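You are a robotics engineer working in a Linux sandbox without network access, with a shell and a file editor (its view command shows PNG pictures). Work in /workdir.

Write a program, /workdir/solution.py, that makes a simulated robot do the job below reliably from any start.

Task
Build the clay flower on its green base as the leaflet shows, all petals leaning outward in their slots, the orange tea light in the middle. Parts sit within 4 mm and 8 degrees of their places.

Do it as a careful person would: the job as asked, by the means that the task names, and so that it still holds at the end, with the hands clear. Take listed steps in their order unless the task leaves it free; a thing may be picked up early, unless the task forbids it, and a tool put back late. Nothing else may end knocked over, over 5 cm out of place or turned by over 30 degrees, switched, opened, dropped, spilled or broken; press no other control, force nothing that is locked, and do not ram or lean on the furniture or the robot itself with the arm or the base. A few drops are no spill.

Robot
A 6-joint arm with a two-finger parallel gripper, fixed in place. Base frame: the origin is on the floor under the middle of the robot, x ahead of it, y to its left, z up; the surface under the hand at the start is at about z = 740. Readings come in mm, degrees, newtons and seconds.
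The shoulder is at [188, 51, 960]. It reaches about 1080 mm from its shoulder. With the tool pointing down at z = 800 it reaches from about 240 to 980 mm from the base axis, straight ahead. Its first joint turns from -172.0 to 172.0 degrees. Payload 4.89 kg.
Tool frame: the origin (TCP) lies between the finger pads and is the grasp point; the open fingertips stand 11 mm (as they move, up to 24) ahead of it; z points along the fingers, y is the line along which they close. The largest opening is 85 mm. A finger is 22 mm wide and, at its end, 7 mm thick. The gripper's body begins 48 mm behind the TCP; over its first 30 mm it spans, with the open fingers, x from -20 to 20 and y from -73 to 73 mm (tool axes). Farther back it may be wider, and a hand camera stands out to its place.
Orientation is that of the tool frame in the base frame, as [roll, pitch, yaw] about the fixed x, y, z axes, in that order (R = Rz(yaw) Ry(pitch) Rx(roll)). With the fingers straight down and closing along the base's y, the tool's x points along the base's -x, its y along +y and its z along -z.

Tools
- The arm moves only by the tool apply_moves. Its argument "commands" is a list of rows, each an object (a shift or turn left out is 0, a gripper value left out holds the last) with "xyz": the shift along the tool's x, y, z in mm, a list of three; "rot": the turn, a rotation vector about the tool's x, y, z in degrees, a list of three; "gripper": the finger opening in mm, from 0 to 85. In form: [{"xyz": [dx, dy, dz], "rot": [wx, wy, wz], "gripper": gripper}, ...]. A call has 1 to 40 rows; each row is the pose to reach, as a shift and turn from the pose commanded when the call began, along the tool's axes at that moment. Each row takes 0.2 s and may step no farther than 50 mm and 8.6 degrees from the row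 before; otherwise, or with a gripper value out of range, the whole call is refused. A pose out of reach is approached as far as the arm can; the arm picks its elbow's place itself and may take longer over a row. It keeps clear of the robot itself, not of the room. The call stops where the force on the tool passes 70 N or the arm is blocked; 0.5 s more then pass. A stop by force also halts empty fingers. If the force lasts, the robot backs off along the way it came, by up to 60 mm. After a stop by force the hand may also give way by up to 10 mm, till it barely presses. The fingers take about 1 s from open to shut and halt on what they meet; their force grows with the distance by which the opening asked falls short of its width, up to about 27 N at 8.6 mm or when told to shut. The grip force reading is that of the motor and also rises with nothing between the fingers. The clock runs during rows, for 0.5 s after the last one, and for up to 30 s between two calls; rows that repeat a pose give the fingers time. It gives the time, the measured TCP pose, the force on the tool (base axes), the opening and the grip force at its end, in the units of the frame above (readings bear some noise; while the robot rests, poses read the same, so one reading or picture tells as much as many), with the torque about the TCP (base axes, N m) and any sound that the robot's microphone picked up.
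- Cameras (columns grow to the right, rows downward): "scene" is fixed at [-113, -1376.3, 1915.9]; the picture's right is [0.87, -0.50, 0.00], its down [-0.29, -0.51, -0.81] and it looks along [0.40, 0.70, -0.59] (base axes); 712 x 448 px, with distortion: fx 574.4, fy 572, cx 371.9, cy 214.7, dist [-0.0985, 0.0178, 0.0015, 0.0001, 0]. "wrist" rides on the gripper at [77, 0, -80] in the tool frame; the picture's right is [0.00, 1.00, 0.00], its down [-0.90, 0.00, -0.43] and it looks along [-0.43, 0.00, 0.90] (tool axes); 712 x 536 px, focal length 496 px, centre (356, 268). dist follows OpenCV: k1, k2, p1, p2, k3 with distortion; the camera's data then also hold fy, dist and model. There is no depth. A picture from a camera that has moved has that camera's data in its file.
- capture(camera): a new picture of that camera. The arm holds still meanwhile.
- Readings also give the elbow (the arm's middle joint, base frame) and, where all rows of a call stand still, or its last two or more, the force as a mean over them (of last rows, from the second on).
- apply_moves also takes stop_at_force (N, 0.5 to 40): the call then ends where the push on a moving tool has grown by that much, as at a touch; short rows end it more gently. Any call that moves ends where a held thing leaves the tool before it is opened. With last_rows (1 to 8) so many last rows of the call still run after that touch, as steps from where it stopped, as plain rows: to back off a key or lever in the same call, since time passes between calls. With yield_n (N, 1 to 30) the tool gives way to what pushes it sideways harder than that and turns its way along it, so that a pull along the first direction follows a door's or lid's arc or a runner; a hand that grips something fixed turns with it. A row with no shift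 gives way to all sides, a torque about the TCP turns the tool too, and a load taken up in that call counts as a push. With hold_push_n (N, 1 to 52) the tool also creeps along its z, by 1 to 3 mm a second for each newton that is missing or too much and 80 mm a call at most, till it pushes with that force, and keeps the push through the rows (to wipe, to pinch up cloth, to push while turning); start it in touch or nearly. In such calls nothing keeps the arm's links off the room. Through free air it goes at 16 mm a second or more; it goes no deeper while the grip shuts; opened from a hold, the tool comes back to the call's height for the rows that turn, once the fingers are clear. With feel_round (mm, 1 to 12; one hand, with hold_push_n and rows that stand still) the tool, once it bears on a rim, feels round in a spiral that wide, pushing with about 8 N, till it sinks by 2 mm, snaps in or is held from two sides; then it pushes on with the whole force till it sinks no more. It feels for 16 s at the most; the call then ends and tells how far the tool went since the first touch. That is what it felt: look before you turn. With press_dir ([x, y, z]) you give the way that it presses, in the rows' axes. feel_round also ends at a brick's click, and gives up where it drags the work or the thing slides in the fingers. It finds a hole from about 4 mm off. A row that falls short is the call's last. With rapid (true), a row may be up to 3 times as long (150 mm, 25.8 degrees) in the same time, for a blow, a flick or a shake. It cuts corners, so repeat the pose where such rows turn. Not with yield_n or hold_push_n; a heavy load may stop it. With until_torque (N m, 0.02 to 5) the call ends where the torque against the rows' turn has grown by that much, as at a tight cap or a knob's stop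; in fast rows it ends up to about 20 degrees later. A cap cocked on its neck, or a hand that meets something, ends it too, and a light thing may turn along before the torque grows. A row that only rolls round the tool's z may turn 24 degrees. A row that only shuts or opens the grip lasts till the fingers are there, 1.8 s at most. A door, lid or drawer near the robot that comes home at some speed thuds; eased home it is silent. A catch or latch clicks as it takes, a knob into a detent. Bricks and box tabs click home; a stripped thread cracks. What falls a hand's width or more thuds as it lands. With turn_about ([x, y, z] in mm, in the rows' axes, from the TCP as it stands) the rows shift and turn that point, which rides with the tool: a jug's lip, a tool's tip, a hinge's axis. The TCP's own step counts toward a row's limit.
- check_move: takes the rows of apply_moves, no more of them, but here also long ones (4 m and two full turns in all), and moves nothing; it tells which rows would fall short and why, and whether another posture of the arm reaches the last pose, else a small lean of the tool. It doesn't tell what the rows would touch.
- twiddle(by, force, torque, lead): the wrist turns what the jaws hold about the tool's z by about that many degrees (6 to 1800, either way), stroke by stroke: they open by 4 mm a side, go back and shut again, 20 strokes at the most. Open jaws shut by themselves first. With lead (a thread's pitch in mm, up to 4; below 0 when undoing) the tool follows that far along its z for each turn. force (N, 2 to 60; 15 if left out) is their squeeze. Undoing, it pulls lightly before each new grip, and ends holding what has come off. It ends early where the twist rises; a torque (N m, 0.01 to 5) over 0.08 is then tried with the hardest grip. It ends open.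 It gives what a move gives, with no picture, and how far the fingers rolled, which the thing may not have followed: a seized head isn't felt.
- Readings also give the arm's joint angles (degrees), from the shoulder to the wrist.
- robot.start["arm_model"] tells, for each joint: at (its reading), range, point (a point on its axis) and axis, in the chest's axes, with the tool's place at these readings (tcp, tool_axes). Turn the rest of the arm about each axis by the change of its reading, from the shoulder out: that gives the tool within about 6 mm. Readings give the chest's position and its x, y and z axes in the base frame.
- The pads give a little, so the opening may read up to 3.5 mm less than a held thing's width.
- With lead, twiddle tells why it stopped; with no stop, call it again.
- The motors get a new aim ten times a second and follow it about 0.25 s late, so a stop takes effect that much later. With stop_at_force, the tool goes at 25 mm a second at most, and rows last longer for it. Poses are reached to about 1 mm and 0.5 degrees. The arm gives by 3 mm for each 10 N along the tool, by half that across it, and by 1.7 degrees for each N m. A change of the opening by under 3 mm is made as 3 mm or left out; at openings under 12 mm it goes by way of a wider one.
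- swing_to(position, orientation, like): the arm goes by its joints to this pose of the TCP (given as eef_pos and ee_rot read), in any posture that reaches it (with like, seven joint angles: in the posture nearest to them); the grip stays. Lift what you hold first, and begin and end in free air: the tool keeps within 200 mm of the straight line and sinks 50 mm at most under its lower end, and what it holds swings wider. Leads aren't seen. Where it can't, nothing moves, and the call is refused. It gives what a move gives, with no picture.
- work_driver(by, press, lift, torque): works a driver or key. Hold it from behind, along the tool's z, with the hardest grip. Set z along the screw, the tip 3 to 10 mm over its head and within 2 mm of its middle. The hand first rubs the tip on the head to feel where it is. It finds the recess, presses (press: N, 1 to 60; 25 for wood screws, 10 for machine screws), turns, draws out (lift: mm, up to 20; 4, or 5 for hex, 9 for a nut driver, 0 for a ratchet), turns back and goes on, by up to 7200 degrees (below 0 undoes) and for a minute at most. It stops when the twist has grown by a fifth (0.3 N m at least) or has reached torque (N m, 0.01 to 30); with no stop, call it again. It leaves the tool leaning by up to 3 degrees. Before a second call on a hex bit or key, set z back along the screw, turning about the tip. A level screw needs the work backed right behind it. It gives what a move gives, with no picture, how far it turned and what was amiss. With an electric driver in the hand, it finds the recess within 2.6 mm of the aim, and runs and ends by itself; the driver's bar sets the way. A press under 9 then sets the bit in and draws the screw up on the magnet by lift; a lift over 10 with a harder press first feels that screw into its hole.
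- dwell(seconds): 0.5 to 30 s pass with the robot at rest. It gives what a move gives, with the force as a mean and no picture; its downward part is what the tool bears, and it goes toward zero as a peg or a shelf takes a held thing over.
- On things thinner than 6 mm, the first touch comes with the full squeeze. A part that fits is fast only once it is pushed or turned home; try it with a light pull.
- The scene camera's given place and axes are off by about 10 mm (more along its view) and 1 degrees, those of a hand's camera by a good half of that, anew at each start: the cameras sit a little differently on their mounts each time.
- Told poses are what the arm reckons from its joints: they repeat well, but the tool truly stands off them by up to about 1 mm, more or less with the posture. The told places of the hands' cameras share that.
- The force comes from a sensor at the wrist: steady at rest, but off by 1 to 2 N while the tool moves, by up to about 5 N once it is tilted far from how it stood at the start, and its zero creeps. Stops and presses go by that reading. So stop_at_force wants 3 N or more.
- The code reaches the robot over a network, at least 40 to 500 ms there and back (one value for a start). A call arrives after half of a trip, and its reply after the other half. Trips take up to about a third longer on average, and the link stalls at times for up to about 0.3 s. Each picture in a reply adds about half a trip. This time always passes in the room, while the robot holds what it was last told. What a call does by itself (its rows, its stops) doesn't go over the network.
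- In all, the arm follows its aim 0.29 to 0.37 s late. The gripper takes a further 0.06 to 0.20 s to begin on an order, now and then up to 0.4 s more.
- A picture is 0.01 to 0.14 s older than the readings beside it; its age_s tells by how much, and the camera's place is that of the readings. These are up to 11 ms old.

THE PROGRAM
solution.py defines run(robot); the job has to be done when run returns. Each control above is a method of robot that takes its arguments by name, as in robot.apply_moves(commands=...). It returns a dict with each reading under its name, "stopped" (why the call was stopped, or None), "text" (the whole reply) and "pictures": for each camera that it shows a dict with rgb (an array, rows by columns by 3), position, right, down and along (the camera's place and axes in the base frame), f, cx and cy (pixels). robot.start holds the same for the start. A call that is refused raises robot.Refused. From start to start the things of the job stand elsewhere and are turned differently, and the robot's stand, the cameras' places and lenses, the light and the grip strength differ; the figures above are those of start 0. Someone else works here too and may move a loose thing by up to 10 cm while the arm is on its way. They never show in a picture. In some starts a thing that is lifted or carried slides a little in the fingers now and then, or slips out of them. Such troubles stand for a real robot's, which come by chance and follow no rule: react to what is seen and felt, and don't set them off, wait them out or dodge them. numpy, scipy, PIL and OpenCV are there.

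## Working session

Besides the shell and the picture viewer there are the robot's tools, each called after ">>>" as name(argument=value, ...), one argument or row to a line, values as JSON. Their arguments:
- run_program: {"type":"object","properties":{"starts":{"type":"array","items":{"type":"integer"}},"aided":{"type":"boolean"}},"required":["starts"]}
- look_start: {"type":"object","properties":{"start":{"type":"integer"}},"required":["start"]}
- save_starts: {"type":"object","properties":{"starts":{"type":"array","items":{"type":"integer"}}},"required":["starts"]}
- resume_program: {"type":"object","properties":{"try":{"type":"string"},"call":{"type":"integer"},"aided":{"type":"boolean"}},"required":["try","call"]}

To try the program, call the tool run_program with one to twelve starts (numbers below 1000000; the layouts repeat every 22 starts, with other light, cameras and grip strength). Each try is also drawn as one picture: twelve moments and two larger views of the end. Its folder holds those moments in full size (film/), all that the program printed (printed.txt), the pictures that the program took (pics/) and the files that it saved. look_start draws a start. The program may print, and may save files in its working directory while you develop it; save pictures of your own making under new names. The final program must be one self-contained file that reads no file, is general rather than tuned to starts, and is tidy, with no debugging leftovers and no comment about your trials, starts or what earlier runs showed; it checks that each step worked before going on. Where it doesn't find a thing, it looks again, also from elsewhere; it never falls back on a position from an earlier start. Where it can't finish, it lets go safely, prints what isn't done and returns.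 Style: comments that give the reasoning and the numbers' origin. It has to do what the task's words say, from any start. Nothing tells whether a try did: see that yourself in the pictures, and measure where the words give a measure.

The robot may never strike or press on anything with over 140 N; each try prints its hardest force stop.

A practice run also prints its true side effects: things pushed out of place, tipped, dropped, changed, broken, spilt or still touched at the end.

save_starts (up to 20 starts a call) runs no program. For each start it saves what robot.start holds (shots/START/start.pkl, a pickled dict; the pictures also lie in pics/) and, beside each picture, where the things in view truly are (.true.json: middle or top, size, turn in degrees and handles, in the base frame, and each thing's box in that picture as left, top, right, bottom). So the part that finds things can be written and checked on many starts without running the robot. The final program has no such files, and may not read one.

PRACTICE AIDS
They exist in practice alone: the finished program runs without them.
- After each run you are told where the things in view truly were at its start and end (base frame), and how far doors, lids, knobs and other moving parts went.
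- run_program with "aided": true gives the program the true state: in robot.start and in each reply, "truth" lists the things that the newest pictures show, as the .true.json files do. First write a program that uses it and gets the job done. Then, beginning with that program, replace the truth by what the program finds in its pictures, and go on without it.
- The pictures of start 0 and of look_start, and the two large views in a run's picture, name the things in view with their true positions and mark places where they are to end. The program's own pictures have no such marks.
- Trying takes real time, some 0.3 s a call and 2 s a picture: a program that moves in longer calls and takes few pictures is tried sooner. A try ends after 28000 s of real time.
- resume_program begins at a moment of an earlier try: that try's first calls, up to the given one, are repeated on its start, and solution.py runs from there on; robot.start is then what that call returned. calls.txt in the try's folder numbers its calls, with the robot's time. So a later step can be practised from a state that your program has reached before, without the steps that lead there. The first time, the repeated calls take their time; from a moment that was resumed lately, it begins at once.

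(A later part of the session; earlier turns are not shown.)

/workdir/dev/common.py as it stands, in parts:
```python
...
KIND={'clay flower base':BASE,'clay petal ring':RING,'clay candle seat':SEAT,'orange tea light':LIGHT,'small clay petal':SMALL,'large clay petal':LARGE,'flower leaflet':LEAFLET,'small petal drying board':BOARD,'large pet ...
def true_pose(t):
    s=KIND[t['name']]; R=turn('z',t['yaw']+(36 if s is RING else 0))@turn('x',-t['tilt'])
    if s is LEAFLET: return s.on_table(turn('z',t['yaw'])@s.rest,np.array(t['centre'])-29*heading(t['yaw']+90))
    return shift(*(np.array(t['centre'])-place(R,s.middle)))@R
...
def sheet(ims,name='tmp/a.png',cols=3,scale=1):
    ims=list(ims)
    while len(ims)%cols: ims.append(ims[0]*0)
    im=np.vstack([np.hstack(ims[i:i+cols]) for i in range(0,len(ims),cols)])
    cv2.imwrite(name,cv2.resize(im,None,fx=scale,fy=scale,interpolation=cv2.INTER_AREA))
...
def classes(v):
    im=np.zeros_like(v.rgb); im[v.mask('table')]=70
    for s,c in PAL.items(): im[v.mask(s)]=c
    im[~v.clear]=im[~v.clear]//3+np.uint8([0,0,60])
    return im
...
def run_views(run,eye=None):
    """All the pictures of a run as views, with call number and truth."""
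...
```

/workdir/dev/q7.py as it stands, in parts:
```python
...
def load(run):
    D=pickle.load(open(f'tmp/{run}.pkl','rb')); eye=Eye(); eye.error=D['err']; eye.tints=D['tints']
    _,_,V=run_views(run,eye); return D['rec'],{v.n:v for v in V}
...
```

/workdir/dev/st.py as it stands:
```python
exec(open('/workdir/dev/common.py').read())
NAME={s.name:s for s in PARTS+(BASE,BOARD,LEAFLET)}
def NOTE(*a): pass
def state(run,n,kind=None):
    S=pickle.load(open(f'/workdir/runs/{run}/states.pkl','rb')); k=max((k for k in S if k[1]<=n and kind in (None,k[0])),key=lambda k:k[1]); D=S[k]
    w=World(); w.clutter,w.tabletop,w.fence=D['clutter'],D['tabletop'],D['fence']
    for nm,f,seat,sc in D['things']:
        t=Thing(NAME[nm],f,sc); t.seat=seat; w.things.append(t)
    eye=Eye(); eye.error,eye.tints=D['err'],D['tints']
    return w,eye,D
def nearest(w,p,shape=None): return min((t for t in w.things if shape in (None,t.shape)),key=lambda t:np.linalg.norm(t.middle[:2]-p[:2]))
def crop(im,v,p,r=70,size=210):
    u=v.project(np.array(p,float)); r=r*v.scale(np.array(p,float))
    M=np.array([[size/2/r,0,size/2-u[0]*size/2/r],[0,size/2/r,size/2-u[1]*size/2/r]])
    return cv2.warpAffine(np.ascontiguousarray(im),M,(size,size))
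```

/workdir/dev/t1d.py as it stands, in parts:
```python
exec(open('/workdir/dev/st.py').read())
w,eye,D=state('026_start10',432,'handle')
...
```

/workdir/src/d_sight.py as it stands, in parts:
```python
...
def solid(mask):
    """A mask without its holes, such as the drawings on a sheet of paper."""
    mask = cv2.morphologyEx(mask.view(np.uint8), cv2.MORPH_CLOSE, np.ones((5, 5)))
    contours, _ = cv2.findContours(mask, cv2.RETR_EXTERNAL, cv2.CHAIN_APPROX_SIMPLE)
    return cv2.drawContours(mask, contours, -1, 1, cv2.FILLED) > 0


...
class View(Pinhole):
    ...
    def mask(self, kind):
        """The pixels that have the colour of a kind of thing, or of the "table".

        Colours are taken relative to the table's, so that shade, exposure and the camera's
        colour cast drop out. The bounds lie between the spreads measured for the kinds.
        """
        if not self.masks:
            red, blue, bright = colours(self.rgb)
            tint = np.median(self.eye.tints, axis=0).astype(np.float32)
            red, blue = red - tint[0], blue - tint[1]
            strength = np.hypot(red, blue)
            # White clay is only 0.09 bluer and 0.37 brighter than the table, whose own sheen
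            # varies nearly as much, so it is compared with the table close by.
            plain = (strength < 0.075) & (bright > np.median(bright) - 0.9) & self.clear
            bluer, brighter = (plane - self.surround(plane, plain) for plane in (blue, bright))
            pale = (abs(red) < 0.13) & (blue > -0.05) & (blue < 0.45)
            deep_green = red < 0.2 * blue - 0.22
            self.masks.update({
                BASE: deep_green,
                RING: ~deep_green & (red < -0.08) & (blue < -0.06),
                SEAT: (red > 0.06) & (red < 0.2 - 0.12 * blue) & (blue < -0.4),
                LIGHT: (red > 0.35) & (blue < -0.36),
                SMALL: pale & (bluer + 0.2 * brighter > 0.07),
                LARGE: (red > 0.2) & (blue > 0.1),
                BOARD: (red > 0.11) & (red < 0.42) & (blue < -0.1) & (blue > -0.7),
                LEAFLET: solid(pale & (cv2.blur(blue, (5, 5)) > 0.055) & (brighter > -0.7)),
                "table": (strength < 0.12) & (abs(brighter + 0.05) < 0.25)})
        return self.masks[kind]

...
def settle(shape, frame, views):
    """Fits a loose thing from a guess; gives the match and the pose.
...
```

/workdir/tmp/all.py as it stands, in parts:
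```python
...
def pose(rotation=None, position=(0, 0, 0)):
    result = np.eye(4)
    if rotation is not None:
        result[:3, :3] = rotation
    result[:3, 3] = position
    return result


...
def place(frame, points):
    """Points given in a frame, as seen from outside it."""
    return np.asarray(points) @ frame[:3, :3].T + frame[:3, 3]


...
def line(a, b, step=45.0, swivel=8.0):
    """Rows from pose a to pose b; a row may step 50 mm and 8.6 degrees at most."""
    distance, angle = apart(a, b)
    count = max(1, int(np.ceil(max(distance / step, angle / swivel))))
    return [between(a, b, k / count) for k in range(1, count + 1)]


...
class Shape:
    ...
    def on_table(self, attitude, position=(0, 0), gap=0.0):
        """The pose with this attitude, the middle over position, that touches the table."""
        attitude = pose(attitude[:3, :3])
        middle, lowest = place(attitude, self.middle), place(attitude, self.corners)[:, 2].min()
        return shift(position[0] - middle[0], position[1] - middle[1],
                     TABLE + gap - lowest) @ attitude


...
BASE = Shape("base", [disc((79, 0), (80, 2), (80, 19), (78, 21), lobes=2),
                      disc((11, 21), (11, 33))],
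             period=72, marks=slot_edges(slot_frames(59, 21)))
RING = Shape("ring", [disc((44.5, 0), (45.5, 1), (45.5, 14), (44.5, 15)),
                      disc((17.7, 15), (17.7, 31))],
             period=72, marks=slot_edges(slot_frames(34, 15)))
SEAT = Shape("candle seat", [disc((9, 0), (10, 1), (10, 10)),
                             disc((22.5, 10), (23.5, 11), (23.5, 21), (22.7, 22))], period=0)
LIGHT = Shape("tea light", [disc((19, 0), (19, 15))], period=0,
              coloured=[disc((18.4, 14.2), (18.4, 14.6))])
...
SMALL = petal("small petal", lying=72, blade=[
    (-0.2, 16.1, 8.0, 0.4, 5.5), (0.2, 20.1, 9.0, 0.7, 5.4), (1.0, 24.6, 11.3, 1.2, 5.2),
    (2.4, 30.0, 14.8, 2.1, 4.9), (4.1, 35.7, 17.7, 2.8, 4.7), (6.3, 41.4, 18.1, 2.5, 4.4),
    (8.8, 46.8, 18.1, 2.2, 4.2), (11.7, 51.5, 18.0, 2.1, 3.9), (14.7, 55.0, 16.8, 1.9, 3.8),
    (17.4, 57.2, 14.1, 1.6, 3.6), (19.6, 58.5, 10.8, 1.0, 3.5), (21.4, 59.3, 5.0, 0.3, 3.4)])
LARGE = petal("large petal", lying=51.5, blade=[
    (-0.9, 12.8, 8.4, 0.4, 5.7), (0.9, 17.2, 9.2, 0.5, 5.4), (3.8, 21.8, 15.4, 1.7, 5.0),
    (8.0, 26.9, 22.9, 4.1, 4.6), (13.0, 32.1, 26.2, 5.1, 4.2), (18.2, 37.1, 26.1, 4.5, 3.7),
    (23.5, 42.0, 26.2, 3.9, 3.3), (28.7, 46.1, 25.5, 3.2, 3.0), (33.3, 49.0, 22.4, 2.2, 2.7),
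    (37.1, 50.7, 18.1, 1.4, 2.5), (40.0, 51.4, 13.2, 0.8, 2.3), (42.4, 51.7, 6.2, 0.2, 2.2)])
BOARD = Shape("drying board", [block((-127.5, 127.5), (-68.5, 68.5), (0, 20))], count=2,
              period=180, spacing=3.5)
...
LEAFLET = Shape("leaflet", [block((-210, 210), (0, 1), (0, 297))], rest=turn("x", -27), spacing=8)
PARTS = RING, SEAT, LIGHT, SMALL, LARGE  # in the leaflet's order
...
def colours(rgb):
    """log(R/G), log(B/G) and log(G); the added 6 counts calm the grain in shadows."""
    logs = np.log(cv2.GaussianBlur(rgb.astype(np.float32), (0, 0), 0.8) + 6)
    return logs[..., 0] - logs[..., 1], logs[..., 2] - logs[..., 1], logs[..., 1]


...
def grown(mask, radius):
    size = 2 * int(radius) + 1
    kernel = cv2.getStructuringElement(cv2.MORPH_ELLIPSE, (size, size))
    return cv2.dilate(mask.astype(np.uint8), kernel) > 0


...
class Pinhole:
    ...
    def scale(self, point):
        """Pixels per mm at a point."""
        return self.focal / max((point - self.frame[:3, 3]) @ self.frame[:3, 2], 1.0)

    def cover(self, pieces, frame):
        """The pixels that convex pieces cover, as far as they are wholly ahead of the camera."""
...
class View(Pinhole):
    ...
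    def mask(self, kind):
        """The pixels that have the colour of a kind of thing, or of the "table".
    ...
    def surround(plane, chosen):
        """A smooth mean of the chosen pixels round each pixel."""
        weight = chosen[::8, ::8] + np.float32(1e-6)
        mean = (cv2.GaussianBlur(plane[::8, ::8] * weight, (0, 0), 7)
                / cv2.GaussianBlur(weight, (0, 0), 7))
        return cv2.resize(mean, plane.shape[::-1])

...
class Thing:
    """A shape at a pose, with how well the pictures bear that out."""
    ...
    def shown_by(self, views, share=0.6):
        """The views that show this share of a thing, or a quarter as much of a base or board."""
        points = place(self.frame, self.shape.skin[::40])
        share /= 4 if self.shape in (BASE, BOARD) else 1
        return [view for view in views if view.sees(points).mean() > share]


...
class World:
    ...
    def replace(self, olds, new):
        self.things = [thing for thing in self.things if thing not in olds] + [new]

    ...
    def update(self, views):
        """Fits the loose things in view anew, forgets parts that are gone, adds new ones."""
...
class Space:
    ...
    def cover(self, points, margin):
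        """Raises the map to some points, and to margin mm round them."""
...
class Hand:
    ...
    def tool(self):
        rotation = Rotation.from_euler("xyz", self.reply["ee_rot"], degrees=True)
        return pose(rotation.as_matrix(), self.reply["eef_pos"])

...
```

```bash
cd /workdir; python dev/rep.py 035; grep -n "^#" runs/035_start116/dbg.txt | grep -v inspect | cut -c1-150 | sed -n 18,70p
```

```text
== 035_start116 #46 t78 survey ([1, 1, 1, 0, 1, 5, 2, 1], 'calib', [-4.7, 3.6, 7.5, -0.5, 0
  #83 t170 take False toll 0.0 cost 0.26 lean 5 cam 0.1 width 47.0/67.2 open 67
  #108 t224 search ('candle seat', array([578.69, 272.34, 751.  ]))
  #198 t416 search ('small petal', array([751.59, 483.56, 744.41]))
  #224 small petal there 0.00 [0. 0. 0.] blind
  #224 small petal parts worst 0.64 0.0 0
  #224 small petal there 0.00 [0. 0. 0.] blind
  #313 t657 search ('small petal', array([575.12, 574.47, 745.13]))
  #381 t788 search ('small petal', array([572.55, 572.94, 744.07]))
  #465 t947 search ('small petal', array([572.55, 572.94, 744.07]))
  #527 t1078 search ('small petal', array([499.77, 375.18, 744.07]))
  #534 small petal parts worst 0.65 0.0 0
  #589 large petal parts worst 0.63 0.0 0
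  #631 large petal parts worst 0.67 0.0 0
  moves 6 blind 2 printed: 
  moved [(80, 'clay candle seat', [579.0, 273.0, 751.0], (87, 0))]
51:#204 t427 choose ('small petal', [519.0, 559.0, 744.0], 'tilt', '72', 'score 0.86')
53:#211 t446 take True toll 0.0 cost 0.40 lean 5 cam -0.1 width 36.1/35.5 open 56
54:#217 t459 set_down ([550.0, 550.0, 744.0], {'tolerance': 12})
55:#224 t470 choose ('small petal', [550.0, 550.0, 744.0], 'tilt', '72', 'score 0.86')
57:#231 t487 take True toll 0.0 cost 0.59 lean 25 cam -0.4 width 36.1/36.0 open 56
67:#250 t525 build_in 5
72:#262 t544 choose ('small petal', [651.0, 600.0, 744.0], 'tilt', '72', 'score 0.68')
74:#268 t560 take True toll 0.0 cost 0.77 lean 0 cam 0.0 width 36.1/35.5 open 56
75:#274 t574 set_down ([575.0, 574.0, 745.0], {'tolerance': 12})
76:#313 t657 search ('small petal', array([575.12, 574.47, 745.13]))
77:#319 t668 choose ('small petal', [574.0, 572.0, 744.0], 'tilt', '72', 'score 0.75')
79:#326 t689 take True toll 0.0 cost 0.92 lean 50 cam 0.8 width 36.1/36.0 open 56
83:#335 t712 build_in 6
88:#381 t788 search ('small petal', array([572.55, 572.94, 744.07]))
89:#401 t828 choose ('small petal', [492.0, 260.0, 744.0], 'tilt', '72', 'score 0.69')
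91:#408 t847 take True toll 0.0 cost 1.17 lean 60 cam 0.9 width 36.1/35.5 open 56
95:#417 t870 build_in 7
100:#465 t947 search ('small petal', array([572.55, 572.94, 744.07]))
101:#472 t965 choose ('small petal', [778.0, 193.0, 744.0], 'tilt', '72', 'score 0.69')
103:#478 t981 take True toll 0.0 cost 0.35 lean 0 cam 0.0 width 36.1/35.5 open 56
104:#484 t996 set_down ([500.0, 375.0, 744.0], {'tolerance': 12})
105:#527 t1078 search ('small petal', array([499.77, 375.18, 744.07]))
106:#534 t1090 choose ('small petal', [499.0, 375.0, 744.0], 'tilt', '72', 'score 0.68')
108:#540 t1106 take True toll 0.0 cost 0.86 lean 50 cam 0.8 width 36.1/36.0 open 56
112:#549 t1128 build_in 8
116:#561 t1150 choose ('large petal', [170.0, 553.0, 743.0], 'tilt', '51', 'score 0.85')
118:#568 t1167 take True toll 0.0 cost 0.78 lean 40 cam 0.6 width 51.7/52.0 open 72
122:#577 t1188 build_in 9
126:#589 t1208 choose ('large petal', [175.0, 730.0, 743.0], 'tilt', '51', 'score 0.82')
128:#595 t1225 take True toll 0.0 cost 0.87 lean 40 cam 0.6 width 51.7/52.0 open 72
132:#604 t1247 build_in 10
136:#615 t1269 choose ('large petal', [38.0, 800.0, 745.0], 'tilt', '53', 'score 0.79')
138:#620 t1283 take True toll 0.0 cost 0.24 lean 1 cam -0.0 width 51.7/51.6 open 72
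139:#625 t1295 set_down ([100.0, 750.0, 744.0], {'tolerance': 12})
140:#631 t1306 choose ('large petal', [100.0, 750.0, 743.0], 'tilt', '52', 'score 0.88')
142:#637 t1321 take True toll 0.0 cost 0.54 lean 35 cam 0.6 width 51.7/52.0 open 72
146:#646 t1343 build_in 11
150:#658 t1366 choose ('large petal', [519.0, 655.0, 743.0], 'tilt', '51', 'score 0.85')
152:#664 t1383 take True toll 0.0 cost 0.25 lean 0 cam 0.0 width 51.7/51.6 open 72
153:#670 t1399 set_down ([500.0, 651.0, 743.0], {'tolerance': 12})
154:#677 t1412 choose ('large petal', [501.0, 650.0, 743.0], 'tilt', '51', 'score 0.83')
156:#684 t1426 take True toll 0.0 cost 1.22 lean 40 cam 0.6 width 51.7/52.0 open 72
160:#693 t1446 build_in 12
164:#704 t1466 choose ('large petal', [243.0, 979.0, 743.0], 'tilt', '51', 'score 0.83')
166:#710 t1482 take True toll 1.0 cost 2.43 lean 32 cam -0.5 width 55.8/55.9 open 76
167:#716 t1497 set_down ([276.0, 600.0, 743.0], {'tolerance': 12})
168:#724 t1512 choose ('large petal', [277.0, 599.0, 743.0], 'tilt', '52', 'score 0.82')
170:#730 t1527 take True toll 0.0 cost 0.84 lean 40 cam 0.6 width 51.7/52.0 open 72
174:#740 t1556 build_in 13
```

```bash
cd /workdir; cat dev/pics.py; sed -n 1,66p runs/035_start116/dbg.txt | cut -c1-220
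```

```text
"""pics.py RUN n1 n2 ... : sheet of the pictures nearest after these call numbers"""
exec(open('/workdir/dev/common.py').read())
_,log,V=run_views(sys.argv[1]); ims=[]
for n in map(int,sys.argv[2:]):
    v=min([v for v in V if v.n>=n] or V[-1:],key=lambda v:v.n); im=v.rgb[:,:,::-1].copy(); cv2.putText(im,str(v.n),(5,25),0,.8,(255,255,255),2); ims.append(im)
sheet(ims,cols=2 if len(ims)<5 else 3,scale=.9 if len(ims)<5 else .62)
#46 t78 survey ([1, 1, 1, 0, 1, 5, 2, 1], 'calib', [-4.7, 3.6, 7.5, -0.5, 0.0, -0.5], 'unsure', [('tea light', [378.0, 341.0], 0.57), ('small petal', [651.0, 600.0], 0.5), ('small petal', [43.0, 374.0], 0.32), ('small pe
#52 t107 choose ('ring', [224.0, 432.0, 756.0], 'tilt', '0', 'score 0.75')
   before [0.1  0.11 0.  ] 0.79
#57 t120 take True toll 0.0 cost 0.24 lean 0 cam 0.0 width 35.4/36.0 open 55
   held fit: d [ 0.18 -0.33 -0.91] rot [0.32 0.32 0.08] edge 0.69>0.87 score 0.87 w 36.0
   there 0.95 [0.13 0.16 0.  ] 
   insert (0, 0) [-0.06 -0.38  1.01] [-0.31 -0.07  1.7 ]
#66 t139 build_in 1
   base [ 0.09 -0.15 -0.01] 0.88
   ring [0.08 0.52 0.1 ] 0.88
   parts ri 0.81/0/0
#70 t144 inspect 
#76 t154 choose ('candle seat', [530.0, 345.0, 752.0], 'tilt', '3', 'score 0.78')
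   before [ 0.24 -0.08  0.01] 0.92
#83 t170 take False toll 0.0 cost 0.26 lean 5 cam 0.1 width 47.0/67.2 open 67
#108 t224 search ('candle seat', array([578.69, 272.34, 751.  ]))
#114 t238 choose ('candle seat', [578.0, 272.0, 751.0], 'tilt', '0', 'score 0.73')
   before [ 0.92  0.32 -0.  ] 0.95
#120 t257 take True toll 0.0 cost 0.25 lean 0 cam -0.0 width 47.0/46.8 open 67
   held fit: d [-0.56 -0.54 -0.52] rot [0.42 0.72 0.24] edge 0.89>0.97 score 0.97 w 46.8
   there 0.93 [0.16 0.15 0.  ] 
   insert (0, 0) [-0.17 -0.45  0.72] [-0.5  -0.02 -0.  ]
#129 t277 build_in 2
   base [ 0.06 -0.13 -0.01] 0.86
   ring [-0.16 -0.51  0.  ] 0.86
   parts ca 0.77/0/0
#135 t284 inspect 
#147 t310 choose ('tea light', [379.0, 342.0, 749.0], 'tilt', '1', 'score 0.68')
   before [-0.15 -0.09  0.  ] 0.95
#153 t328 take True toll 0.0 cost 0.31 lean 0 cam 0.0 width 38.0/37.9 open 58
   held fit: d [-0.36 -0.48  1.15] rot [ 0.68  2.41 -0.37] edge 0.92>0.29 score 0.93 w 37.9
   there 0.94 [ 0.18 -0.02  0.  ] 
   insert (0, 0) [ 0.44 -0.09  0.57] [ 0.3  -0.03  0.4 ]
#162 t346 build_in 3
   base [ 0.12 -0.01  0.01] 0.85
   ring [-0.19 -0.55  0.06] 0.87
   parts ca 0.77/0/0 te 0.90/0/0
#167 t352 inspect 
#172 t363 choose ('small petal', [753.0, 484.0, 744.0], 'tilt', '72', 'score 0.82')
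   before [-0.15 -0.09 -0.29] 0.87
#177 t376 take True toll 0.0 cost 2.25 lean 30 cam 0.5 width 36.1/36.0 open 46
   held fit: d [ 0.13 -0.36  0.26] rot [ 0.21  1.06 -0.77] edge 0.75>0.88 score 0.88 w 36.0
   there 0.72 [ 0.55 -0.29  0.  ] 
   insert (0, 0) [ 0.46 -0.08  0.66] [-1.05 -0.35  0.6 ]
#186 t398 build_in 4
   base [-0.08 -0.01 -0.03] 0.86
   ring [ 0.4  -0.53 -0.03] 0.86
   parts ca 0.77/0/0 te 0.87/0/0 sm 0.87/0/0
#192 t406 inspect 
#198 t416 search ('small petal', array([751.59, 483.56, 744.41]))
#204 t427 choose ('small petal', [519.0, 559.0, 744.0], 'tilt', '72', 'score 0.86')
   before [0.25 0.04 0.11] 0.86
#211 t446 take True toll 0.0 cost 0.40 lean 5 cam -0.1 width 36.1/35.5 open 56
#217 t459 set_down ([550.0, 550.0, 744.0], {'tolerance': 12})
#224 t470 choose ('small petal', [550.0, 550.0, 744.0], 'tilt', '72', 'score 0.86')
   before [-0.29  0.08  0.25] 0.86
#231 t487 take True toll 0.0 cost 0.59 lean 25 cam -0.4 width 36.1/36.0 open 56
   held fit: d [-0.11 -0.21 -0.33] rot [ 0.61 -0.34 -0.17] edge 0.81>0.83 score 0.82 w 36.0
   there 0.00 [0. 0. 0.] blind
   base [ 0.15 -0.21  0.  ] 0.85
   ring [ 0.4  -0.49 -0.06] 0.86
   parts ca 0.76/0/0 te 0.64/0/0 sm 0.84/0/0
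#242 t503 inspect 
   held fit: d [-0.55 -0.33  1.48] rot [ 0.01 -0.52  0.35] edge 0.81>0.82 score 0.81 w 36.0
   there 0.00 [0. 0. 0.] blind
   insert (0, 0) [-0.15 -0.59  0.35] [0.12 0.28 1.1 ]
```

```bash
cd /workdir; cat > dev/w1.py <<'E'
exec(open('/workdir/dev/st.py').read())
run=sys.argv[1]
w,eye,D=state(run,10**6)
_,log,V=run_views(run,eye); ims=[]
for n in map(int,sys.argv[2:]):
    v=min([v for v in V if v.n>=n] or V[-1:],key=lambda v:v.n); im=v.rgb[:,:,::-1].copy(); cv2.putText(im,str(v.n),(5,25),0,.8,(255,255,255),2); ims+=[im,classes(v)]
sheet(ims,cols=4,scale=.55)
print([v.n for v in V][:40])
E
python dev/w1.py 035_start116 8 12 146 236 278 400
```

```text
[2, 5, 8, 11, 14, 17, 20, 23, 26, 29, 32, 35, 38, 41, 43, 46, 49, 52, 54, 61, 68, 70, 73, 76, 79, 87, 90, 93, 96, 99, 102, 105, 108, 111, 114, 117, 124, 132, 135, 138]
```

View /workdir/tmp/a.png

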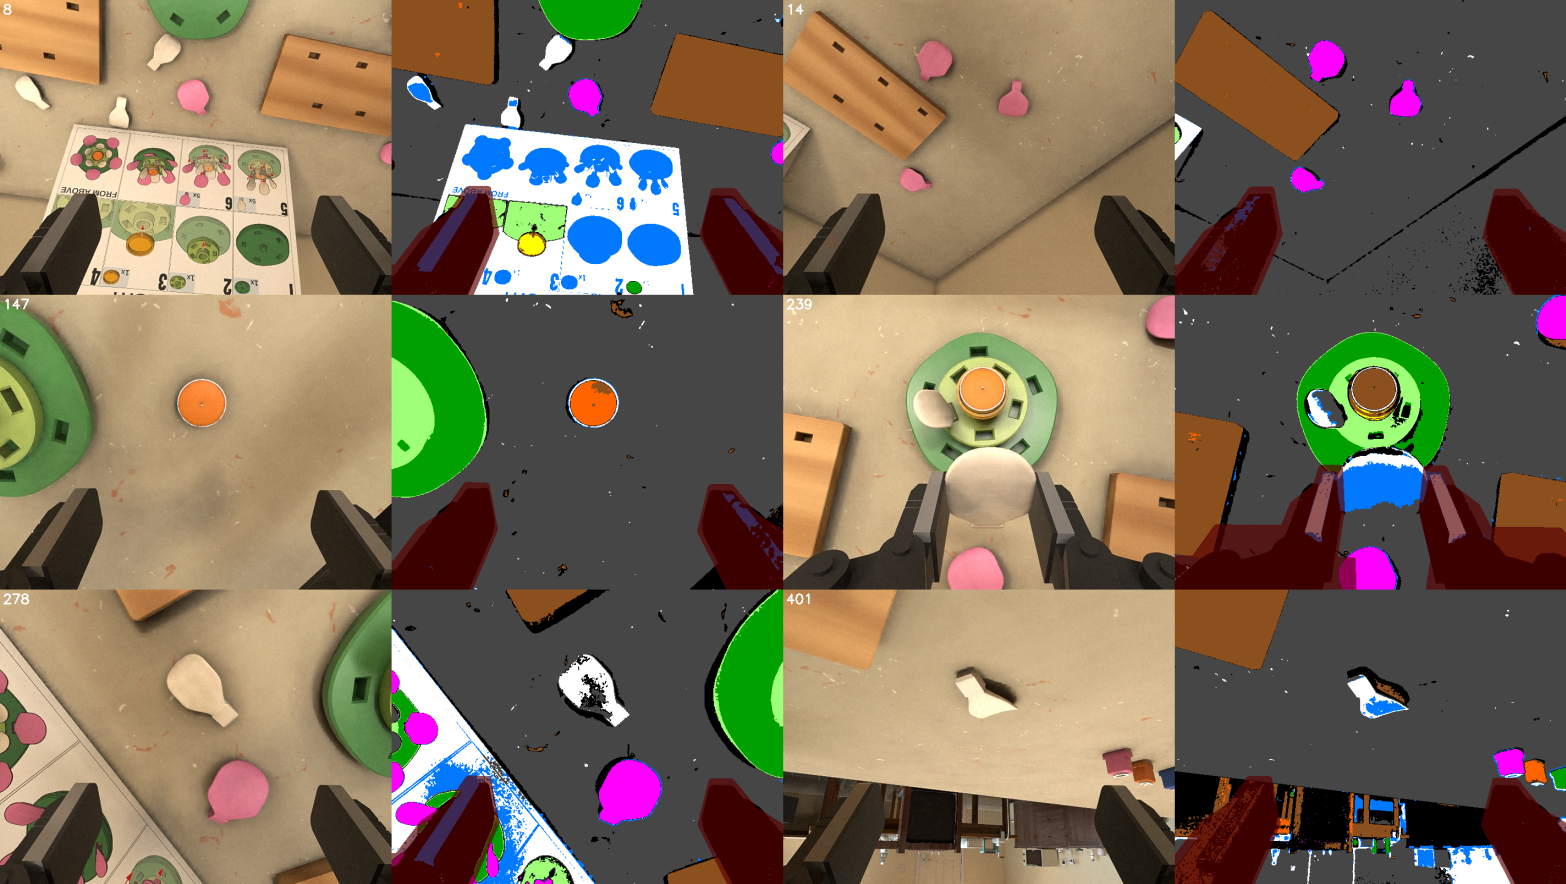

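```bash
cd /workdir; cat > dev/w2.py <<'E'
# samples of pixel colours per kind, from recorded aided runs
exec(open('/workdir/dev/st.py').read())
out=[]; rng=np.random.default_rng(0)
for run in sorted(r.split('/')[-1] for a in ('026','027','030','033','035') for r in glob.glob(f'/workdir/runs/{a}*')):
    w,eye,D=state(run,10**6); _,log,V=run_views(run,eye)
    for v in V[::2]:
        T=[(KIND[t['name']],true_pose(t),t) for t in (v.truth or []) if t['name'] in KIND]
        red,blue,bright=colours(v.rgb); tint=np.median(eye.tints,axis=0)
        red=red-tint[0]; blue=blue-tint[1]
        plain=(np.hypot(red,blue)<0.075)&(bright>np.median(bright)-0.9)&v.clear
        bluer,brighter=(p-v.surround(p.astype(np.float32),plain) for p in (blue,bright))
        cov=[v.cover(s.pieces,f) for s,f,t in T]
        for i,(s,f,t) in enumerate(T):
            if s in (LEAFLET,) or (s in (SMALL,LARGE) and t['centre'][2]>748) or v.scale(f[:3,3])>3.2: continue
            m=~grown(~cov[i],3)&v.clear
            for j,(s2,f2,t2) in enumerate(T):
                if j!=i and (t2['centre'][2]>t['centre'][2]): m&=~grown(cov[j],4)
            if m.sum()<60 or np.linalg.norm(v.tool[:3,3]-t['centre'])<60: continue
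            ys,xs=np.nonzero(m); k=rng.choice(len(ys),60); ys,xs=ys[k],xs[k]
            out.append((run,v.n,s.name,tint,np.c_[v.rgb[ys,xs],red[ys,xs],blue[ys,xs],bluer[ys,xs],brighter[ys,xs],v.mask(s)[ys,xs]].astype(np.float32)))
        m=v.mask('table')&v.clear; ys,xs=np.nonzero(m)
        if len(ys)>1000:
            k=rng.choice(len(ys),60); ys,xs=ys[k],xs[k]
            out.append((run,v.n,'table',tint,np.c_[v.rgb[ys,xs],red[ys,xs],blue[ys,xs],bluer[ys,xs],brighter[ys,xs],v.mask(SMALL)[ys,xs]].astype(np.float32)))
        v.masks={}; v.channels=None
pickle.dump(out,open('/workdir/tmp/colours.pkl','wb'))
E
timeout 570 python dev/w2.py; cat > dev/w3.py <<'E'
import pickle,numpy as np,collections
O=pickle.load(open('/workdir/tmp/colours.pkl','rb')); G=collections.defaultdict(lambda:collections.defaultdict(list)); TT={}
for run,n,k,tint,a in O: G[run][k].append(a); TT[run]=tint
K=['base','ring','candle seat','tea light','small petal','large petal','drying board']
print(' '*26,*[k[:9].ljust(12) for k in K])
for run,g in G.items():
    print(run.ljust(13),'%5.2f %5.2f'%tuple(TT[run]),*['%3.0f/%3.0f c%2.0f '%(100*np.median([a[:,7].mean() for a in g[k]]),100*np.percentile([a[:,7].mean() for a in g[k]],15),min(99,100*(np.vstack(g[k])[:,:3].max(1)>=250).mean())) if g[k] else ' '*12 for k in K],'%3.0f'%np.median(np.vstack(g['table'])[:,0]))
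E
python dev/w3.py
```

```text
                           base         ring         candle se    tea light    small pet    large pet    drying bo   
026_start10    0.09 -0.23  95/ 87 c 0   93/ 83 c 0   95/ 48 c 0  100/ 98 c 0   98/ 88 c 0  100/100 c 0  100/ 98 c 0  141
026_start14    0.10 -0.20  95/ 90 c 0   93/ 82 c 0   98/ 32 c 0  100/ 98 c 0   98/ 87 c 0  100/100 c 0  100/ 98 c 0  142
026_start18    0.08 -0.20  98/ 91 c 0   95/ 88 c 0   98/ 52 c 0   98/ 94 c 0   98/ 90 c 0  100/100 c 0  100/ 98 c 0  138
026_start19    0.13 -0.23  97/ 92 c 0   95/ 89 c 0   97/ 88 c 0  100/ 98 c 0   97/ 77 c 3  100/100 c 0   98/ 97 c 0  145
026_start30    0.09 -0.22  97/ 87 c 0   98/ 80 c 0   98/ 48 c 0  100/ 98 c 0   95/ 73 c 4  100/100 c 0  100/ 98 c 0  145
026_start39    0.09 -0.22  98/ 89 c 0   95/ 87 c 0   98/ 45 c 2  100/ 97 c21   97/ 88 c37  100/100 c 7  100/ 98 c 0  160
027_start47    0.13 -0.24  98/ 90 c 0   98/ 88 c 0   98/ 64 c 0  100/ 97 c 0   98/ 90 c 0  100/100 c 0  100/ 98 c 0  142
027_start48    0.07 -0.19  98/ 87 c 0   97/ 90 c 0  100/ 87 c 0   98/ 88 c 0  100/ 84 c 3  100/100 c 0  100/ 98 c 0  147
027_start49    0.14 -0.26  95/ 80 c 0   94/ 88 c 0   97/ 61 c 0  100/ 97 c 0  100/ 91 c 1  100/100 c 0  100/ 97 c 0  147
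027_start50    0.11 -0.24  97/ 80 c 0   95/ 87 c 0   98/ 50 c 0   98/ 95 c 0   98/ 84 c 0  100/100 c 0  100/ 98 c 0  132
027_start51    0.12 -0.25  98/ 90 c 0   97/ 89 c 0   93/ 37 c 0   98/ 95 c 0   97/ 82 c 0  100/100 c 0  100/ 98 c 0  142
027_start53    0.13 -0.26  98/ 90 c 0   98/ 90 c 0   92/ 48 c 0  100/ 98 c 0   97/ 73 c 0  100/100 c 0   98/ 95 c 0  136
027_start55    0.13 -0.25  98/ 84 c 0   94/ 88 c 0   98/ 59 c 0   98/ 95 c 0   98/ 93 c 1  100/100 c 0  100/ 98 c 0  143
027_start56    0.14 -0.26  94/ 85 c 0   91/ 88 c 0   77/ 65 c 0  100/ 98 c 0   93/ 80 c 0  100/100 c 0   98/ 94 c 0  134
027_start57    0.14 -0.25  92/ 76 c 0   97/ 93 c 0   93/ 33 c 9   95/ 90 c40   98/ 63 c41  100/ 97 c 6  100/ 97 c 0  168
027_start60    0.09 -0.23  97/ 93 c 0   97/ 86 c 0   98/ 92 c 0   98/ 96 c 0   98/ 93 c 0  100/ 93 c 0  100/ 97 c 0  139
027_start64    0.15 -0.27  98/ 78 c 0   90/ 88 c 0   97/ 48 c 0  100/ 98 c 0   97/ 87 c 4  100/100 c 0  100/ 98 c 0  145
027_start65    0.13 -0.24  98/ 92 c 0   95/ 88 c 0  100/ 97 c 0   98/ 97 c 0   98/ 83 c 5  100/ 90 c 0  100/ 97 c 0  152
030_start67    0.15 -0.26  95/ 87 c 0   95/ 86 c 0   98/ 53 c 0   98/ 97 c 0   98/ 87 c 7  100/100 c 0  100/ 98 c 0  146
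030_start68    0.10 -0.25  95/ 87 c 0   97/ 92 c 0   96/ 54 c 0  100/ 97 c 0   95/ 80 c 0  100/100 c 0   98/ 97 c 0  136
030_start70    0.14 -0.26  96/ 89 c 0   92/ 84 c 0   95/ 62 c 3   99/ 94 c46   95/ 41 c65  100/100 c13  100/ 98 c 3  175
030_start72    0.16 -0.26  97/ 85 c 0   93/ 85 c 0   97/ 40 c 3   98/ 97 c21   96/ 78 c45  100/100 c13  100/ 98 c 0  162
030_start73    0.10 -0.23  98/ 92 c 0   97/ 92 c 0   98/ 63 c 2   97/ 93 c 7   97/ 88 c20  100/100 c 3  100/ 98 c 0  158
030_start74    0.17 -0.27  96/ 93 c 0   95/ 91 c 0   98/ 79 c 0   98/ 97 c 0   98/ 80 c 0  100/100 c 0  100/ 98 c 0  136
030_start75    0.21 -0.29  98/ 90 c 0   95/ 88 c 0   94/ 47 c 0   98/ 94 c 5   97/ 76 c 6  100/100 c 0  100/ 98 c 0  145
030_start86    0.16 -0.27  98/ 87 c 0   95/ 88 c 0   98/ 74 c 4  100/ 96 c24   97/ 90 c38  100/100 c 3  100/ 95 c 0  171
033_start107   0.14 -0.27  98/ 68 c 0   93/ 87 c 0   97/ 92 c 0  100/100 c 0   97/ 91 c 0  100/100 c 1  100/ 98 c 0  144
033_start108   0.13 -0.25 100/ 89 c 0   93/ 90 c 0   98/ 51 c 0   99/ 97 c 0   97/ 92 c 0  100/100 c 0  100/ 96 c 0  132
033_start76    0.16 -0.26  93/ 85 c 0   97/ 88 c 0   98/ 70 c 0  100/ 98 c 6   98/ 90 c17  100/100 c 0  100/ 98 c 0  150
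033_start93    0.15 -0.26  97/ 88 c 0   97/ 90 c 0  100/ 56 c 0  100/ 98 c 0   98/ 92 c 0  100/100 c 0  100/ 97 c 0  139
033_start95    0.17 -0.27  98/ 89 c 0   97/ 88 c 0   95/ 61 c 0  100/ 98 c 0   97/ 92 c 5  100/100 c 0  100/ 98 c 0  147
033_start97    0.13 -0.24  98/ 88 c 0   97/ 88 c 0   91/ 52 c 0  100/ 97 c16   98/ 87 c10  100/100 c 1  100/ 98 c 0  154
035_start116   0.14 -0.26  95/ 85 c 0   95/ 87 c 0   88/ 49 c12   67/  6 c69   75/  9 c73  100/100 c46  100/ 95 c 8  190
```

```bash
cd /workdir; cat > dev/w4.py <<'E'
import pickle,numpy as np,collections,cv2
O=pickle.load(open('/workdir/tmp/colours.pkl','rb')); G=collections.defaultdict(list)
for run,n,k,tint,a in O: G[k].append(a)
np.set_printoptions(suppress=True,precision=2,linewidth=170)
PAL={'base':(0,160,0),'ring':(120,255,160),'candle seat':(0,255,255),'tea light':(0,100,255),'drying board':(60,110,170),'large petal':(255,0,255),'small petal':(255,255,255),'table':(255,120,0)}
ims=[]
for lo,hi in (0,200),(200,247),(247,256):
    im=np.zeros((600,500,3),np.uint8)
    for g in np.arange(-1.4,.5,.2): cv2.line(im,(0,int(150-g*300)),(500,int(150-g*300)),(40,40,40) if abs(g)>.01 else (90,90,90))
    for g in np.arange(-.6,1.1,.2): cv2.line(im,(int(180+g*300),0),(int(180+g*300),600),(40,40,40) if abs(g)>.01 else (90,90,90))
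    for k,c in PAL.items():
        a=np.vstack(G[k]); a=a[(a[:,0]>=lo)&(a[:,0]<hi)]
        if lo>240 and len(a): print(k,len(a),'red',np.percentile(a[:,3],[2,20,50,80,98]),'blue',np.percentile(a[:,4],[2,20,50,80,98]),'G',np.percentile(a[:,1],[2,50,98]),'R',np.percentile(a[:,0],[20,50,80]))
        a=a[np.random.permutation(len(a))[:3000]]
        im[np.clip((150-a[:,4]*300).astype(int),0,599),np.clip((180+a[:,3]*300).astype(int),0,499)]=c
    ims.append(im)
cv2.imwrite('tmp/a.png',np.hstack(ims))
E
python dev/w4.py
```

```text
base 1 red [-0.07 -0.07 -0.07 -0.07 -0.07] blue [0.13 0.13 0.13 0.13 0.13] G [255. 255. 255.] R [255. 255. 255.]
ring 1 red [-0.15 -0.15 -0.15 -0.15 -0.15] blue [-0.13 -0.13 -0.13 -0.13 -0.13] G [255. 255. 255.] R [254. 254. 254.]
candle seat 733 red [-0.07  0.08  0.16  0.19  0.21] blue [-1.8  -1.23 -0.77 -0.57 -0.3 ] G [173.   188.   236.36] R [251. 254. 255.]
tea light 4310 red [0.23 0.34 0.4  0.44 0.48] blue [-0.96 -0.72 -0.53 -0.45 -0.36] G [130. 146. 174.] R [251. 254. 255.]
drying board 526 red [0.01 0.12 0.16 0.17 0.19] blue [-0.29 -0.26 -0.24 -0.21 -0.17] G [176. 187. 219.] R [249. 253. 255.]
large petal 5285 red [0.23 0.33 0.38 0.43 0.45] blue [0.36 0.38 0.4  0.41 0.43] G [135.   148.   174.32] R [250. 254. 255.]
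small petal 13209 red [-0.14 -0.12 -0.05 -0.03 -0.  ] blue [0.06 0.08 0.09 0.1  0.21] G [213. 234. 255.] R [251. 254. 255.]
table 71 red [-0.08 -0.06 -0.02 -0.    0.  ] blue [0.01 0.02 0.02 0.03 0.08] G [213.  223.  241.8] R [249. 253. 255.]
```

View /workdir/tmp/a.png

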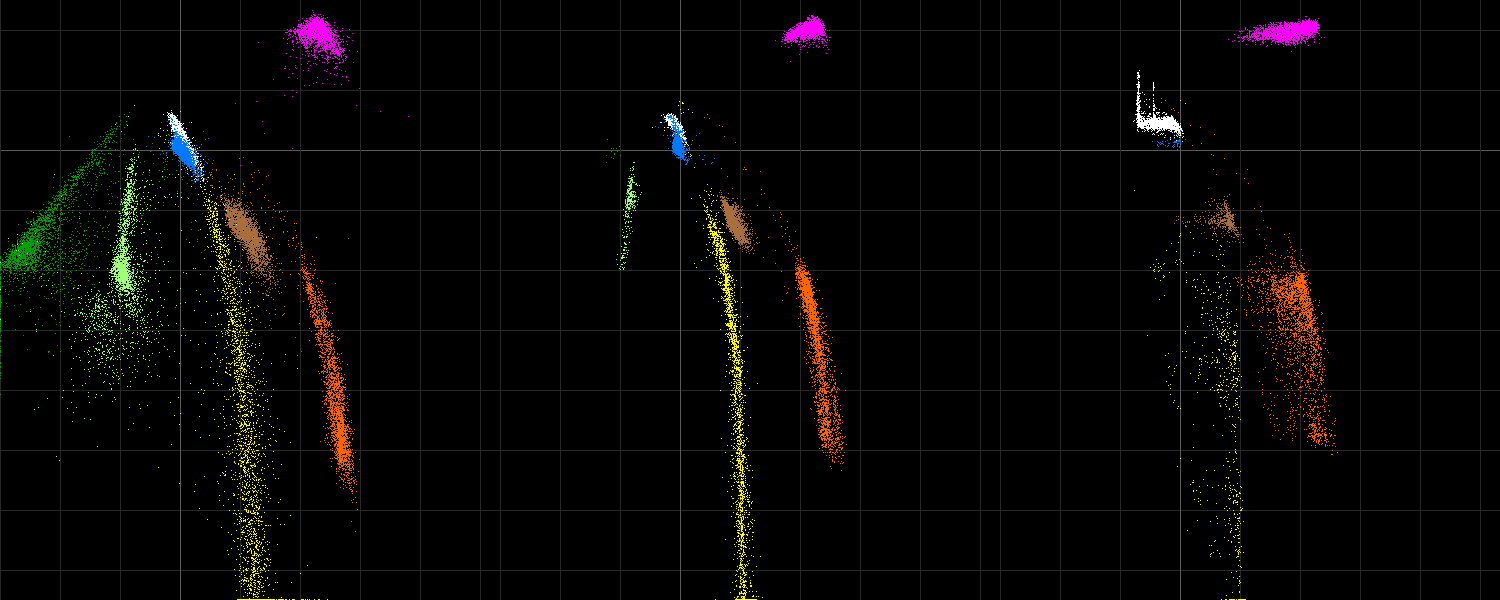

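>>> save_starts(
  starts=[200,201,202,203,204,205,206,207,208,209,210,211,212,213,214,215,216,217,218,219],
)

```text
shots/200: start.pkl, pics/000_scene.true.json, pics/000_wrist.true.json
shots/201: start.pkl, pics/000_scene.true.json, pics/000_wrist.true.json
shots/202: start.pkl, pics/000_scene.true.json, pics/000_wrist.true.json
shots/203: start.pkl, pics/000_scene.true.json, pics/000_wrist.true.json
shots/204: start.pkl, pics/000_scene.true.json, pics/000_wrist.true.json
shots/205: start.pkl, pics/000_scene.true.json, pics/000_wrist.true.json
shots/206: start.pkl, pics/000_scene.true.json, pics/000_wrist.true.json
shots/207: start.pkl, pics/000_scene.true.json, pics/000_wrist.true.json
shots/208: start.pkl, pics/000_scene.true.json, pics/000_wrist.true.json
shots/209: start.pkl, pics/000_scene.true.json, pics/000_wrist.true.json
shots/210: start.pkl, pics/000_scene.true.json, pics/000_wrist.true.json
shots/211: start.pkl, pics/000_scene.true.json, pics/000_wrist.true.json
shots/212: start.pkl, pics/000_scene.true.json, pics/000_wrist.true.json
shots/213: start.pkl, pics/000_scene.true.json, pics/000_wrist.true.json
shots/214: start.pkl, pics/000_scene.true.json, pics/000_wrist.true.json
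shots/215: start.pkl, pics/000_scene.true.json, pics/000_wrist.true.json
shots/216: start.pkl, pics/000_scene.true.json, pics/000_wrist.true.json
shots/217: start.pkl, pics/000_scene.true.json, pics/000_wrist.true.json
shots/218: start.pkl, pics/000_scene.true.json, pics/000_wrist.true.json
shots/219: start.pkl, pics/000_scene.true.json, pics/000_wrist.true.json
```

```bash
cd /workdir; cat > dev/w5.py <<'E'
import pickle,glob,numpy as np,cv2
R=[]
for f in glob.glob('/workdir/shots/*/start.pkl'):
    s=pickle.load(open(f,'rb')); p=s['pictures']['wrist']['rgb']; n=int(f.split('/')[-2])
    g=p[:330].reshape(-1,3); m=np.median(g,0)
    grain=np.median(abs(p[:330,:,1].astype(float)-cv2.GaussianBlur(p[:330,:,1].astype(float),(0,0),2)))*1.48
    R.append((m[0],n,m,np.log((m[0]+6)/(m[1]+6)),np.log((m[2]+6)/(m[1]+6)),grain,np.median(s['pictures']['scene']['rgb'].reshape(-1,3),0)))
R.sort(key=lambda r:r[0]); print(len(R))
for r in R[:6]+R[-12:]: print(r[1],r[1]%22,r[2],'%.2f %.2f grain %.1f'%r[3:6],r[6])
print([(r[1],r[0]) for r in R if r[1] in (116,70,57)])
print('tint r',sorted((round(r[3],2),r[1]) for r in R)[::len(R)//8],'grain',sorted((round(r[5],1),r[1]) for r in R)[-4:])
E
python dev/w5.py; python - <<'E'
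import numpy as np,cv2,glob
for r in sorted(glob.glob('/workdir/runs/034*')):
    f=sorted(glob.glob(r+'/pics/*wrist*.png')); 
    print(r[-8:],len(f),[int(np.median(cv2.imread(x)[:330,:,2])) for x in f[:10]])
E
```

```text
44
210 12 [113.  91.  62.] 0.20 -0.36 grain 1.2 [147. 124.  90.]
218 20 [118. 101.  75.] 0.15 -0.28 grain 1.6 [130. 111.  82.]
20 20 [125. 104.  77.] 0.17 -0.28 grain 1.1 [156. 139. 108.]
0 0 [126. 111.  86.] 0.12 -0.24 grain 1.8 [126. 105.  78.]
10 10 [126. 112.  87.] 0.11 -0.24 grain 1.6 [141. 123.  92.]
200 2 [127. 110.  87.] 0.14 -0.22 grain 2.4 [137. 119.  90.]
14 14 [155. 137. 110.] 0.12 -0.21 grain 1.1 [140. 122.  98.]
207 9 [158. 134. 101.] 0.16 -0.27 grain 1.3 [143. 128.  99.]
22 0 [159. 131.  94.] 0.19 -0.31 grain 2.3 [139. 120.  92.]
13 13 [162. 139. 103.] 0.15 -0.29 grain 2.7 [139. 116.  86.]
215 17 [163. 141. 104.] 0.14 -0.29 grain 1.0 [145. 128.  98.]
6 6 [164. 132.  94.] 0.21 -0.32 grain 1.5 [128. 112.  89.]
208 10 [166. 138. 107.] 0.18 -0.24 grain 1.6 [128. 108.  84.]
214 16 [166. 141. 107.] 0.16 -0.26 grain 1.1 [137. 116.  87.]
219 21 [168. 144. 109.] 0.15 -0.27 grain 1.3 [142. 117.  86.]
9 9 [169. 146. 110.] 0.14 -0.27 grain 0.9 [134. 112.  83.]
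17 17 [171. 147. 112.] 0.15 -0.26 grain 2.1 [131. 110.  82.]
212 14 [181. 158. 122.] 0.13 -0.25 grain 1.5 [150. 129.  94.]
[]
tint r [(np.float64(0.07), 7), (np.float64(0.12), 0), (np.float64(0.13), 23), (np.float64(0.14), 200), (np.float64(0.14), 216), (np.float64(0.15), 17), (np.float64(0.16), 8), (np.float64(0.17), 20), (np.float64(0.19), 205)] grain [(np.float64(2.6), 3), (np.float64(2.6), 15), (np.float64(2.7), 12), (np.float64(2.7), 13)]
start110 128 [165, 178, 185, 193, 208, 196, 168, 150, 149, 202]
start111 118 [143, 137, 121, 143, 154, 141, 119, 115, 114, 132]
start112 114 [122, 160, 149, 151, 170, 164, 135, 144, 135, 168]
start113 100 [163, 148, 138, 176, 155, 182, 148, 134, 136, 157]
start114 102 [135, 152, 128, 148, 153, 164, 116, 124, 122, 141]
start116 203 [203, 186, 214, 191, 173, 164, 221, 217, 181, 211]
```

```bash
cd /workdir; grep -n "imencode" dev/trace.py; cat > dev/w6.py <<'E'
exec(open('/workdir/dev/st.py').read())
w,eye,D=state('035_start116',10**6); _,log,V=run_views('035_start116',eye)
v=[v for v in V if v.n==239][0]
print(v.rgb[160:166,340:352,0]); print(v.rgb[160:163,340:352,1])
v=[v for v in V if v.n==401][0]
print(v.rgb[200:205,365:377,0]); print(v.rgb[200:203,365:377,1])
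E
python dev/w6.py
```

```text
14:        keep = dict(r); keep['pictures'] = {k: dict(v, rgb=cv2.imencode('.png', v['rgb'])[1]) for k, v in r['pictures'].items()}
[[252 255 255 255 255 255 254 255 251 250 255 255]
 [247 255 255 255 255 254 255 255 251 252 254 255]
 [251 255 255 255 253 251 255 255 253 254 251 255]
 [252 253 255 255 255 255 255 255 254 255 251 255]
 [253 255 255 255 252 253 255 255 254 255 253 255]
 [254 255 255 251 247 250 255 254 255 255 251 252]]
[[169 175 173 171 176 174 173 173 166 168 174 172]
 [167 177 175 173 171 170 172 173 167 168 170 174]
 [171 174 173 177 172 168 173 174 168 169 168 176]]
[[255 255 254 255 255 255 255 254 253 255 255 255]
 [253 255 255 254 255 254 255 255 255 254 255 254]
 [255 253 255 254 255 254 255 255 255 254 255 252]
 [255 255 255 255 255 255 255 255 251 255 255 255]
 [255 255 253 254 254 254 255 250 252 251 253 255]]
[[252 252 250 251 251 254 251 248 247 251 250 250]
 [251 252 250 247 250 248 254 255 253 251 252 249]
 [251 250 251 250 251 249 255 255 254 254 254 249]]
```

```bash
cd /workdir; cat > dev/w7.py <<'E'
# scores of loose parts at their true places, per run and gain
exec(open('/workdir/dev/st.py').read())
for run,gain in [(a.split(':')[0],float(a.split(':')[1])) for a in sys.argv[1:]]:
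    w,eye,D=state(run,10**6); _,log,V0=run_views(run,eye); S=collections.defaultdict(list); rng=np.random.default_rng(0)
    for v0 in V0:
        rgb=v0.rgb if gain==1 else np.clip(np.minimum(v0.rgb*gain,255)+rng.normal(0,1.5,v0.rgb.shape),0,255).astype(np.uint8)
        v=copy.copy(v0); v.rgb=rgb; v.masks={}; v.channels=cv2.split(cv2.GaussianBlur(rgb.astype(np.float32),(0,0),.6)); v0.channels=None
        for t in v0.truth or []:
            s=KIND.get(t['name'])
            if s not in PARTS or abs(t['centre'][2]-s.on_table(s.rest)[2,3]-place(pose(s.rest[:3,:3]),s.middle)[2])>3: continue
            f=true_pose(t); th=Thing(s,f)
            if not th.shown_by([v],.9) or np.linalg.norm(v.tool[:3,3]-t['centre'])<90 or v.scale(f[:3,3])<.8: continue
            S[s.name].append(settle(s,f,[v])[0])
    print(run,gain,*['%s %d: %s'%(k[:6],len(a),np.percentile(a,[10,25,50]).round(2)) for k,a in sorted(S.items())],sep='  ')
E
(python dev/w7.py 035_start116:1 035_start116:1.12 &  python dev/w7.py 030_start70:1 033_start95:1; wait)
python - <<'E'
p='/workdir/src/d_sight.py'; s=open(p).read()
old=s[s.index("            strength = np.hypot(red, blue)"):s.index("        return self.masks[kind]")]
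new='''            # In bright light the red channel tops out, so the true red lies between red and most.
            most = red + np.float32(0.2) * (self.channels[0] > 247)
            nearest = np.clip(0, red, most)
            strength = np.hypot(nearest, blue)
            # White clay is only 0.09 bluer and 0.37 brighter than the table, whose own sheen
            # varies nearly as much, so it is compared with the table close by.
            plain = (strength < 0.075) & (bright > np.median(bright) - 0.9) & self.clear
            bluer, brighter = (plane - self.surround(plane, plain) for plane in (blue, bright))
            pale = (abs(nearest) < 0.13) & (blue > -0.05) & (blue < 0.45)
            deep_green = most < 0.2 * blue - 0.22
            self.masks.update({
                BASE: deep_green,
                RING: ~deep_green & (most < -0.08) & (blue < -0.06),
                SEAT: (most > 0.06) & (red < 0.2 - 0.12 * blue) & (blue < -0.4),
                LIGHT: (most > 0.35) & (blue < -0.36),
                SMALL: pale & (bluer + 0.2 * brighter > 0.07),
                LARGE: (most > 0.23) & (blue > 0.1),
                BOARD: (most > 0.11) & (red < 0.42) & (blue < -0.1) & (blue > -0.7),
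                LEAFLET: solid(pale & (cv2.blur(blue, (5, 5)) > 0.055) & (brighter > -0.7)),
                "table": (strength < 0.12) & (abs(brighter + 0.05) < 0.25)})
'''
open(p,'w').write(s.replace(old,new))
E
echo after; (python dev/w7.py 035_start116:1 035_start116:1.12 &  sleep 1; python dev/w7.py 030_start70:1 033_start95:1; wait)
```

```text
030_start70  1.0  candle 5: [0.88 0.88 0.88]  large  66: [0.82 0.83 0.87]  ring 12: [0.71 0.72 0.77]  small  40: [0.46 0.67 0.87]  tea li 13: [0.74 0.85 0.85]
033_start95  1.0  candle 6: [0.83 0.85 0.89]  large  57: [0.53 0.85 0.88]  ring 5: [0.77 0.8  0.85]  small  73: [0.8  0.84 0.86]  tea li 8: [0.86 0.88 0.88]
035_start116  1.0  candle 17: [0.57 0.74 0.82]  large  104: [0.85 0.88 0.9 ]  ring 4: [0.74 0.75 0.77]  small  103: [0.36 0.4  0.69]  tea li 11: [0.24 0.4  0.64]
035_start116  1.12  candle 17: [0.43 0.48 0.51]  large  104: [0.55 0.75 0.88]  ring 4: [0.74 0.76 0.77]  small  103: [0.25 0.3  0.38]  tea li 11: [0.   0.08 0.16]
after
030_start70  1.0  candle 5: [0.88 0.88 0.88]  large  66: [0.82 0.83 0.87]  ring 12: [0.71 0.72 0.77]  small  40: [0.82 0.87 0.89]  tea li 13: [0.84 0.85 0.85]
033_start95  1.0  candle 6: [0.83 0.85 0.89]  large  57: [0.53 0.85 0.89]  ring 5: [0.77 0.8  0.85]  small  73: [0.8  0.84 0.86]  tea li 8: [0.86 0.88 0.88]
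035_start116  1.0  candle 17: [0.81 0.86 0.9 ]  large  104: [0.85 0.88 0.9 ]  ring 4: [0.74 0.75 0.77]  small  103: [0.74 0.81 0.86]  tea li 11: [0.83 0.84 0.91]
035_start116  1.12  candle 17: [0.72 0.8  0.88]  large  104: [0.85 0.89 0.9 ]  ring 4: [0.73 0.74 0.76]  small  103: [0.74 0.82 0.87]  tea li 11: [0.79 0.82 0.86]
```

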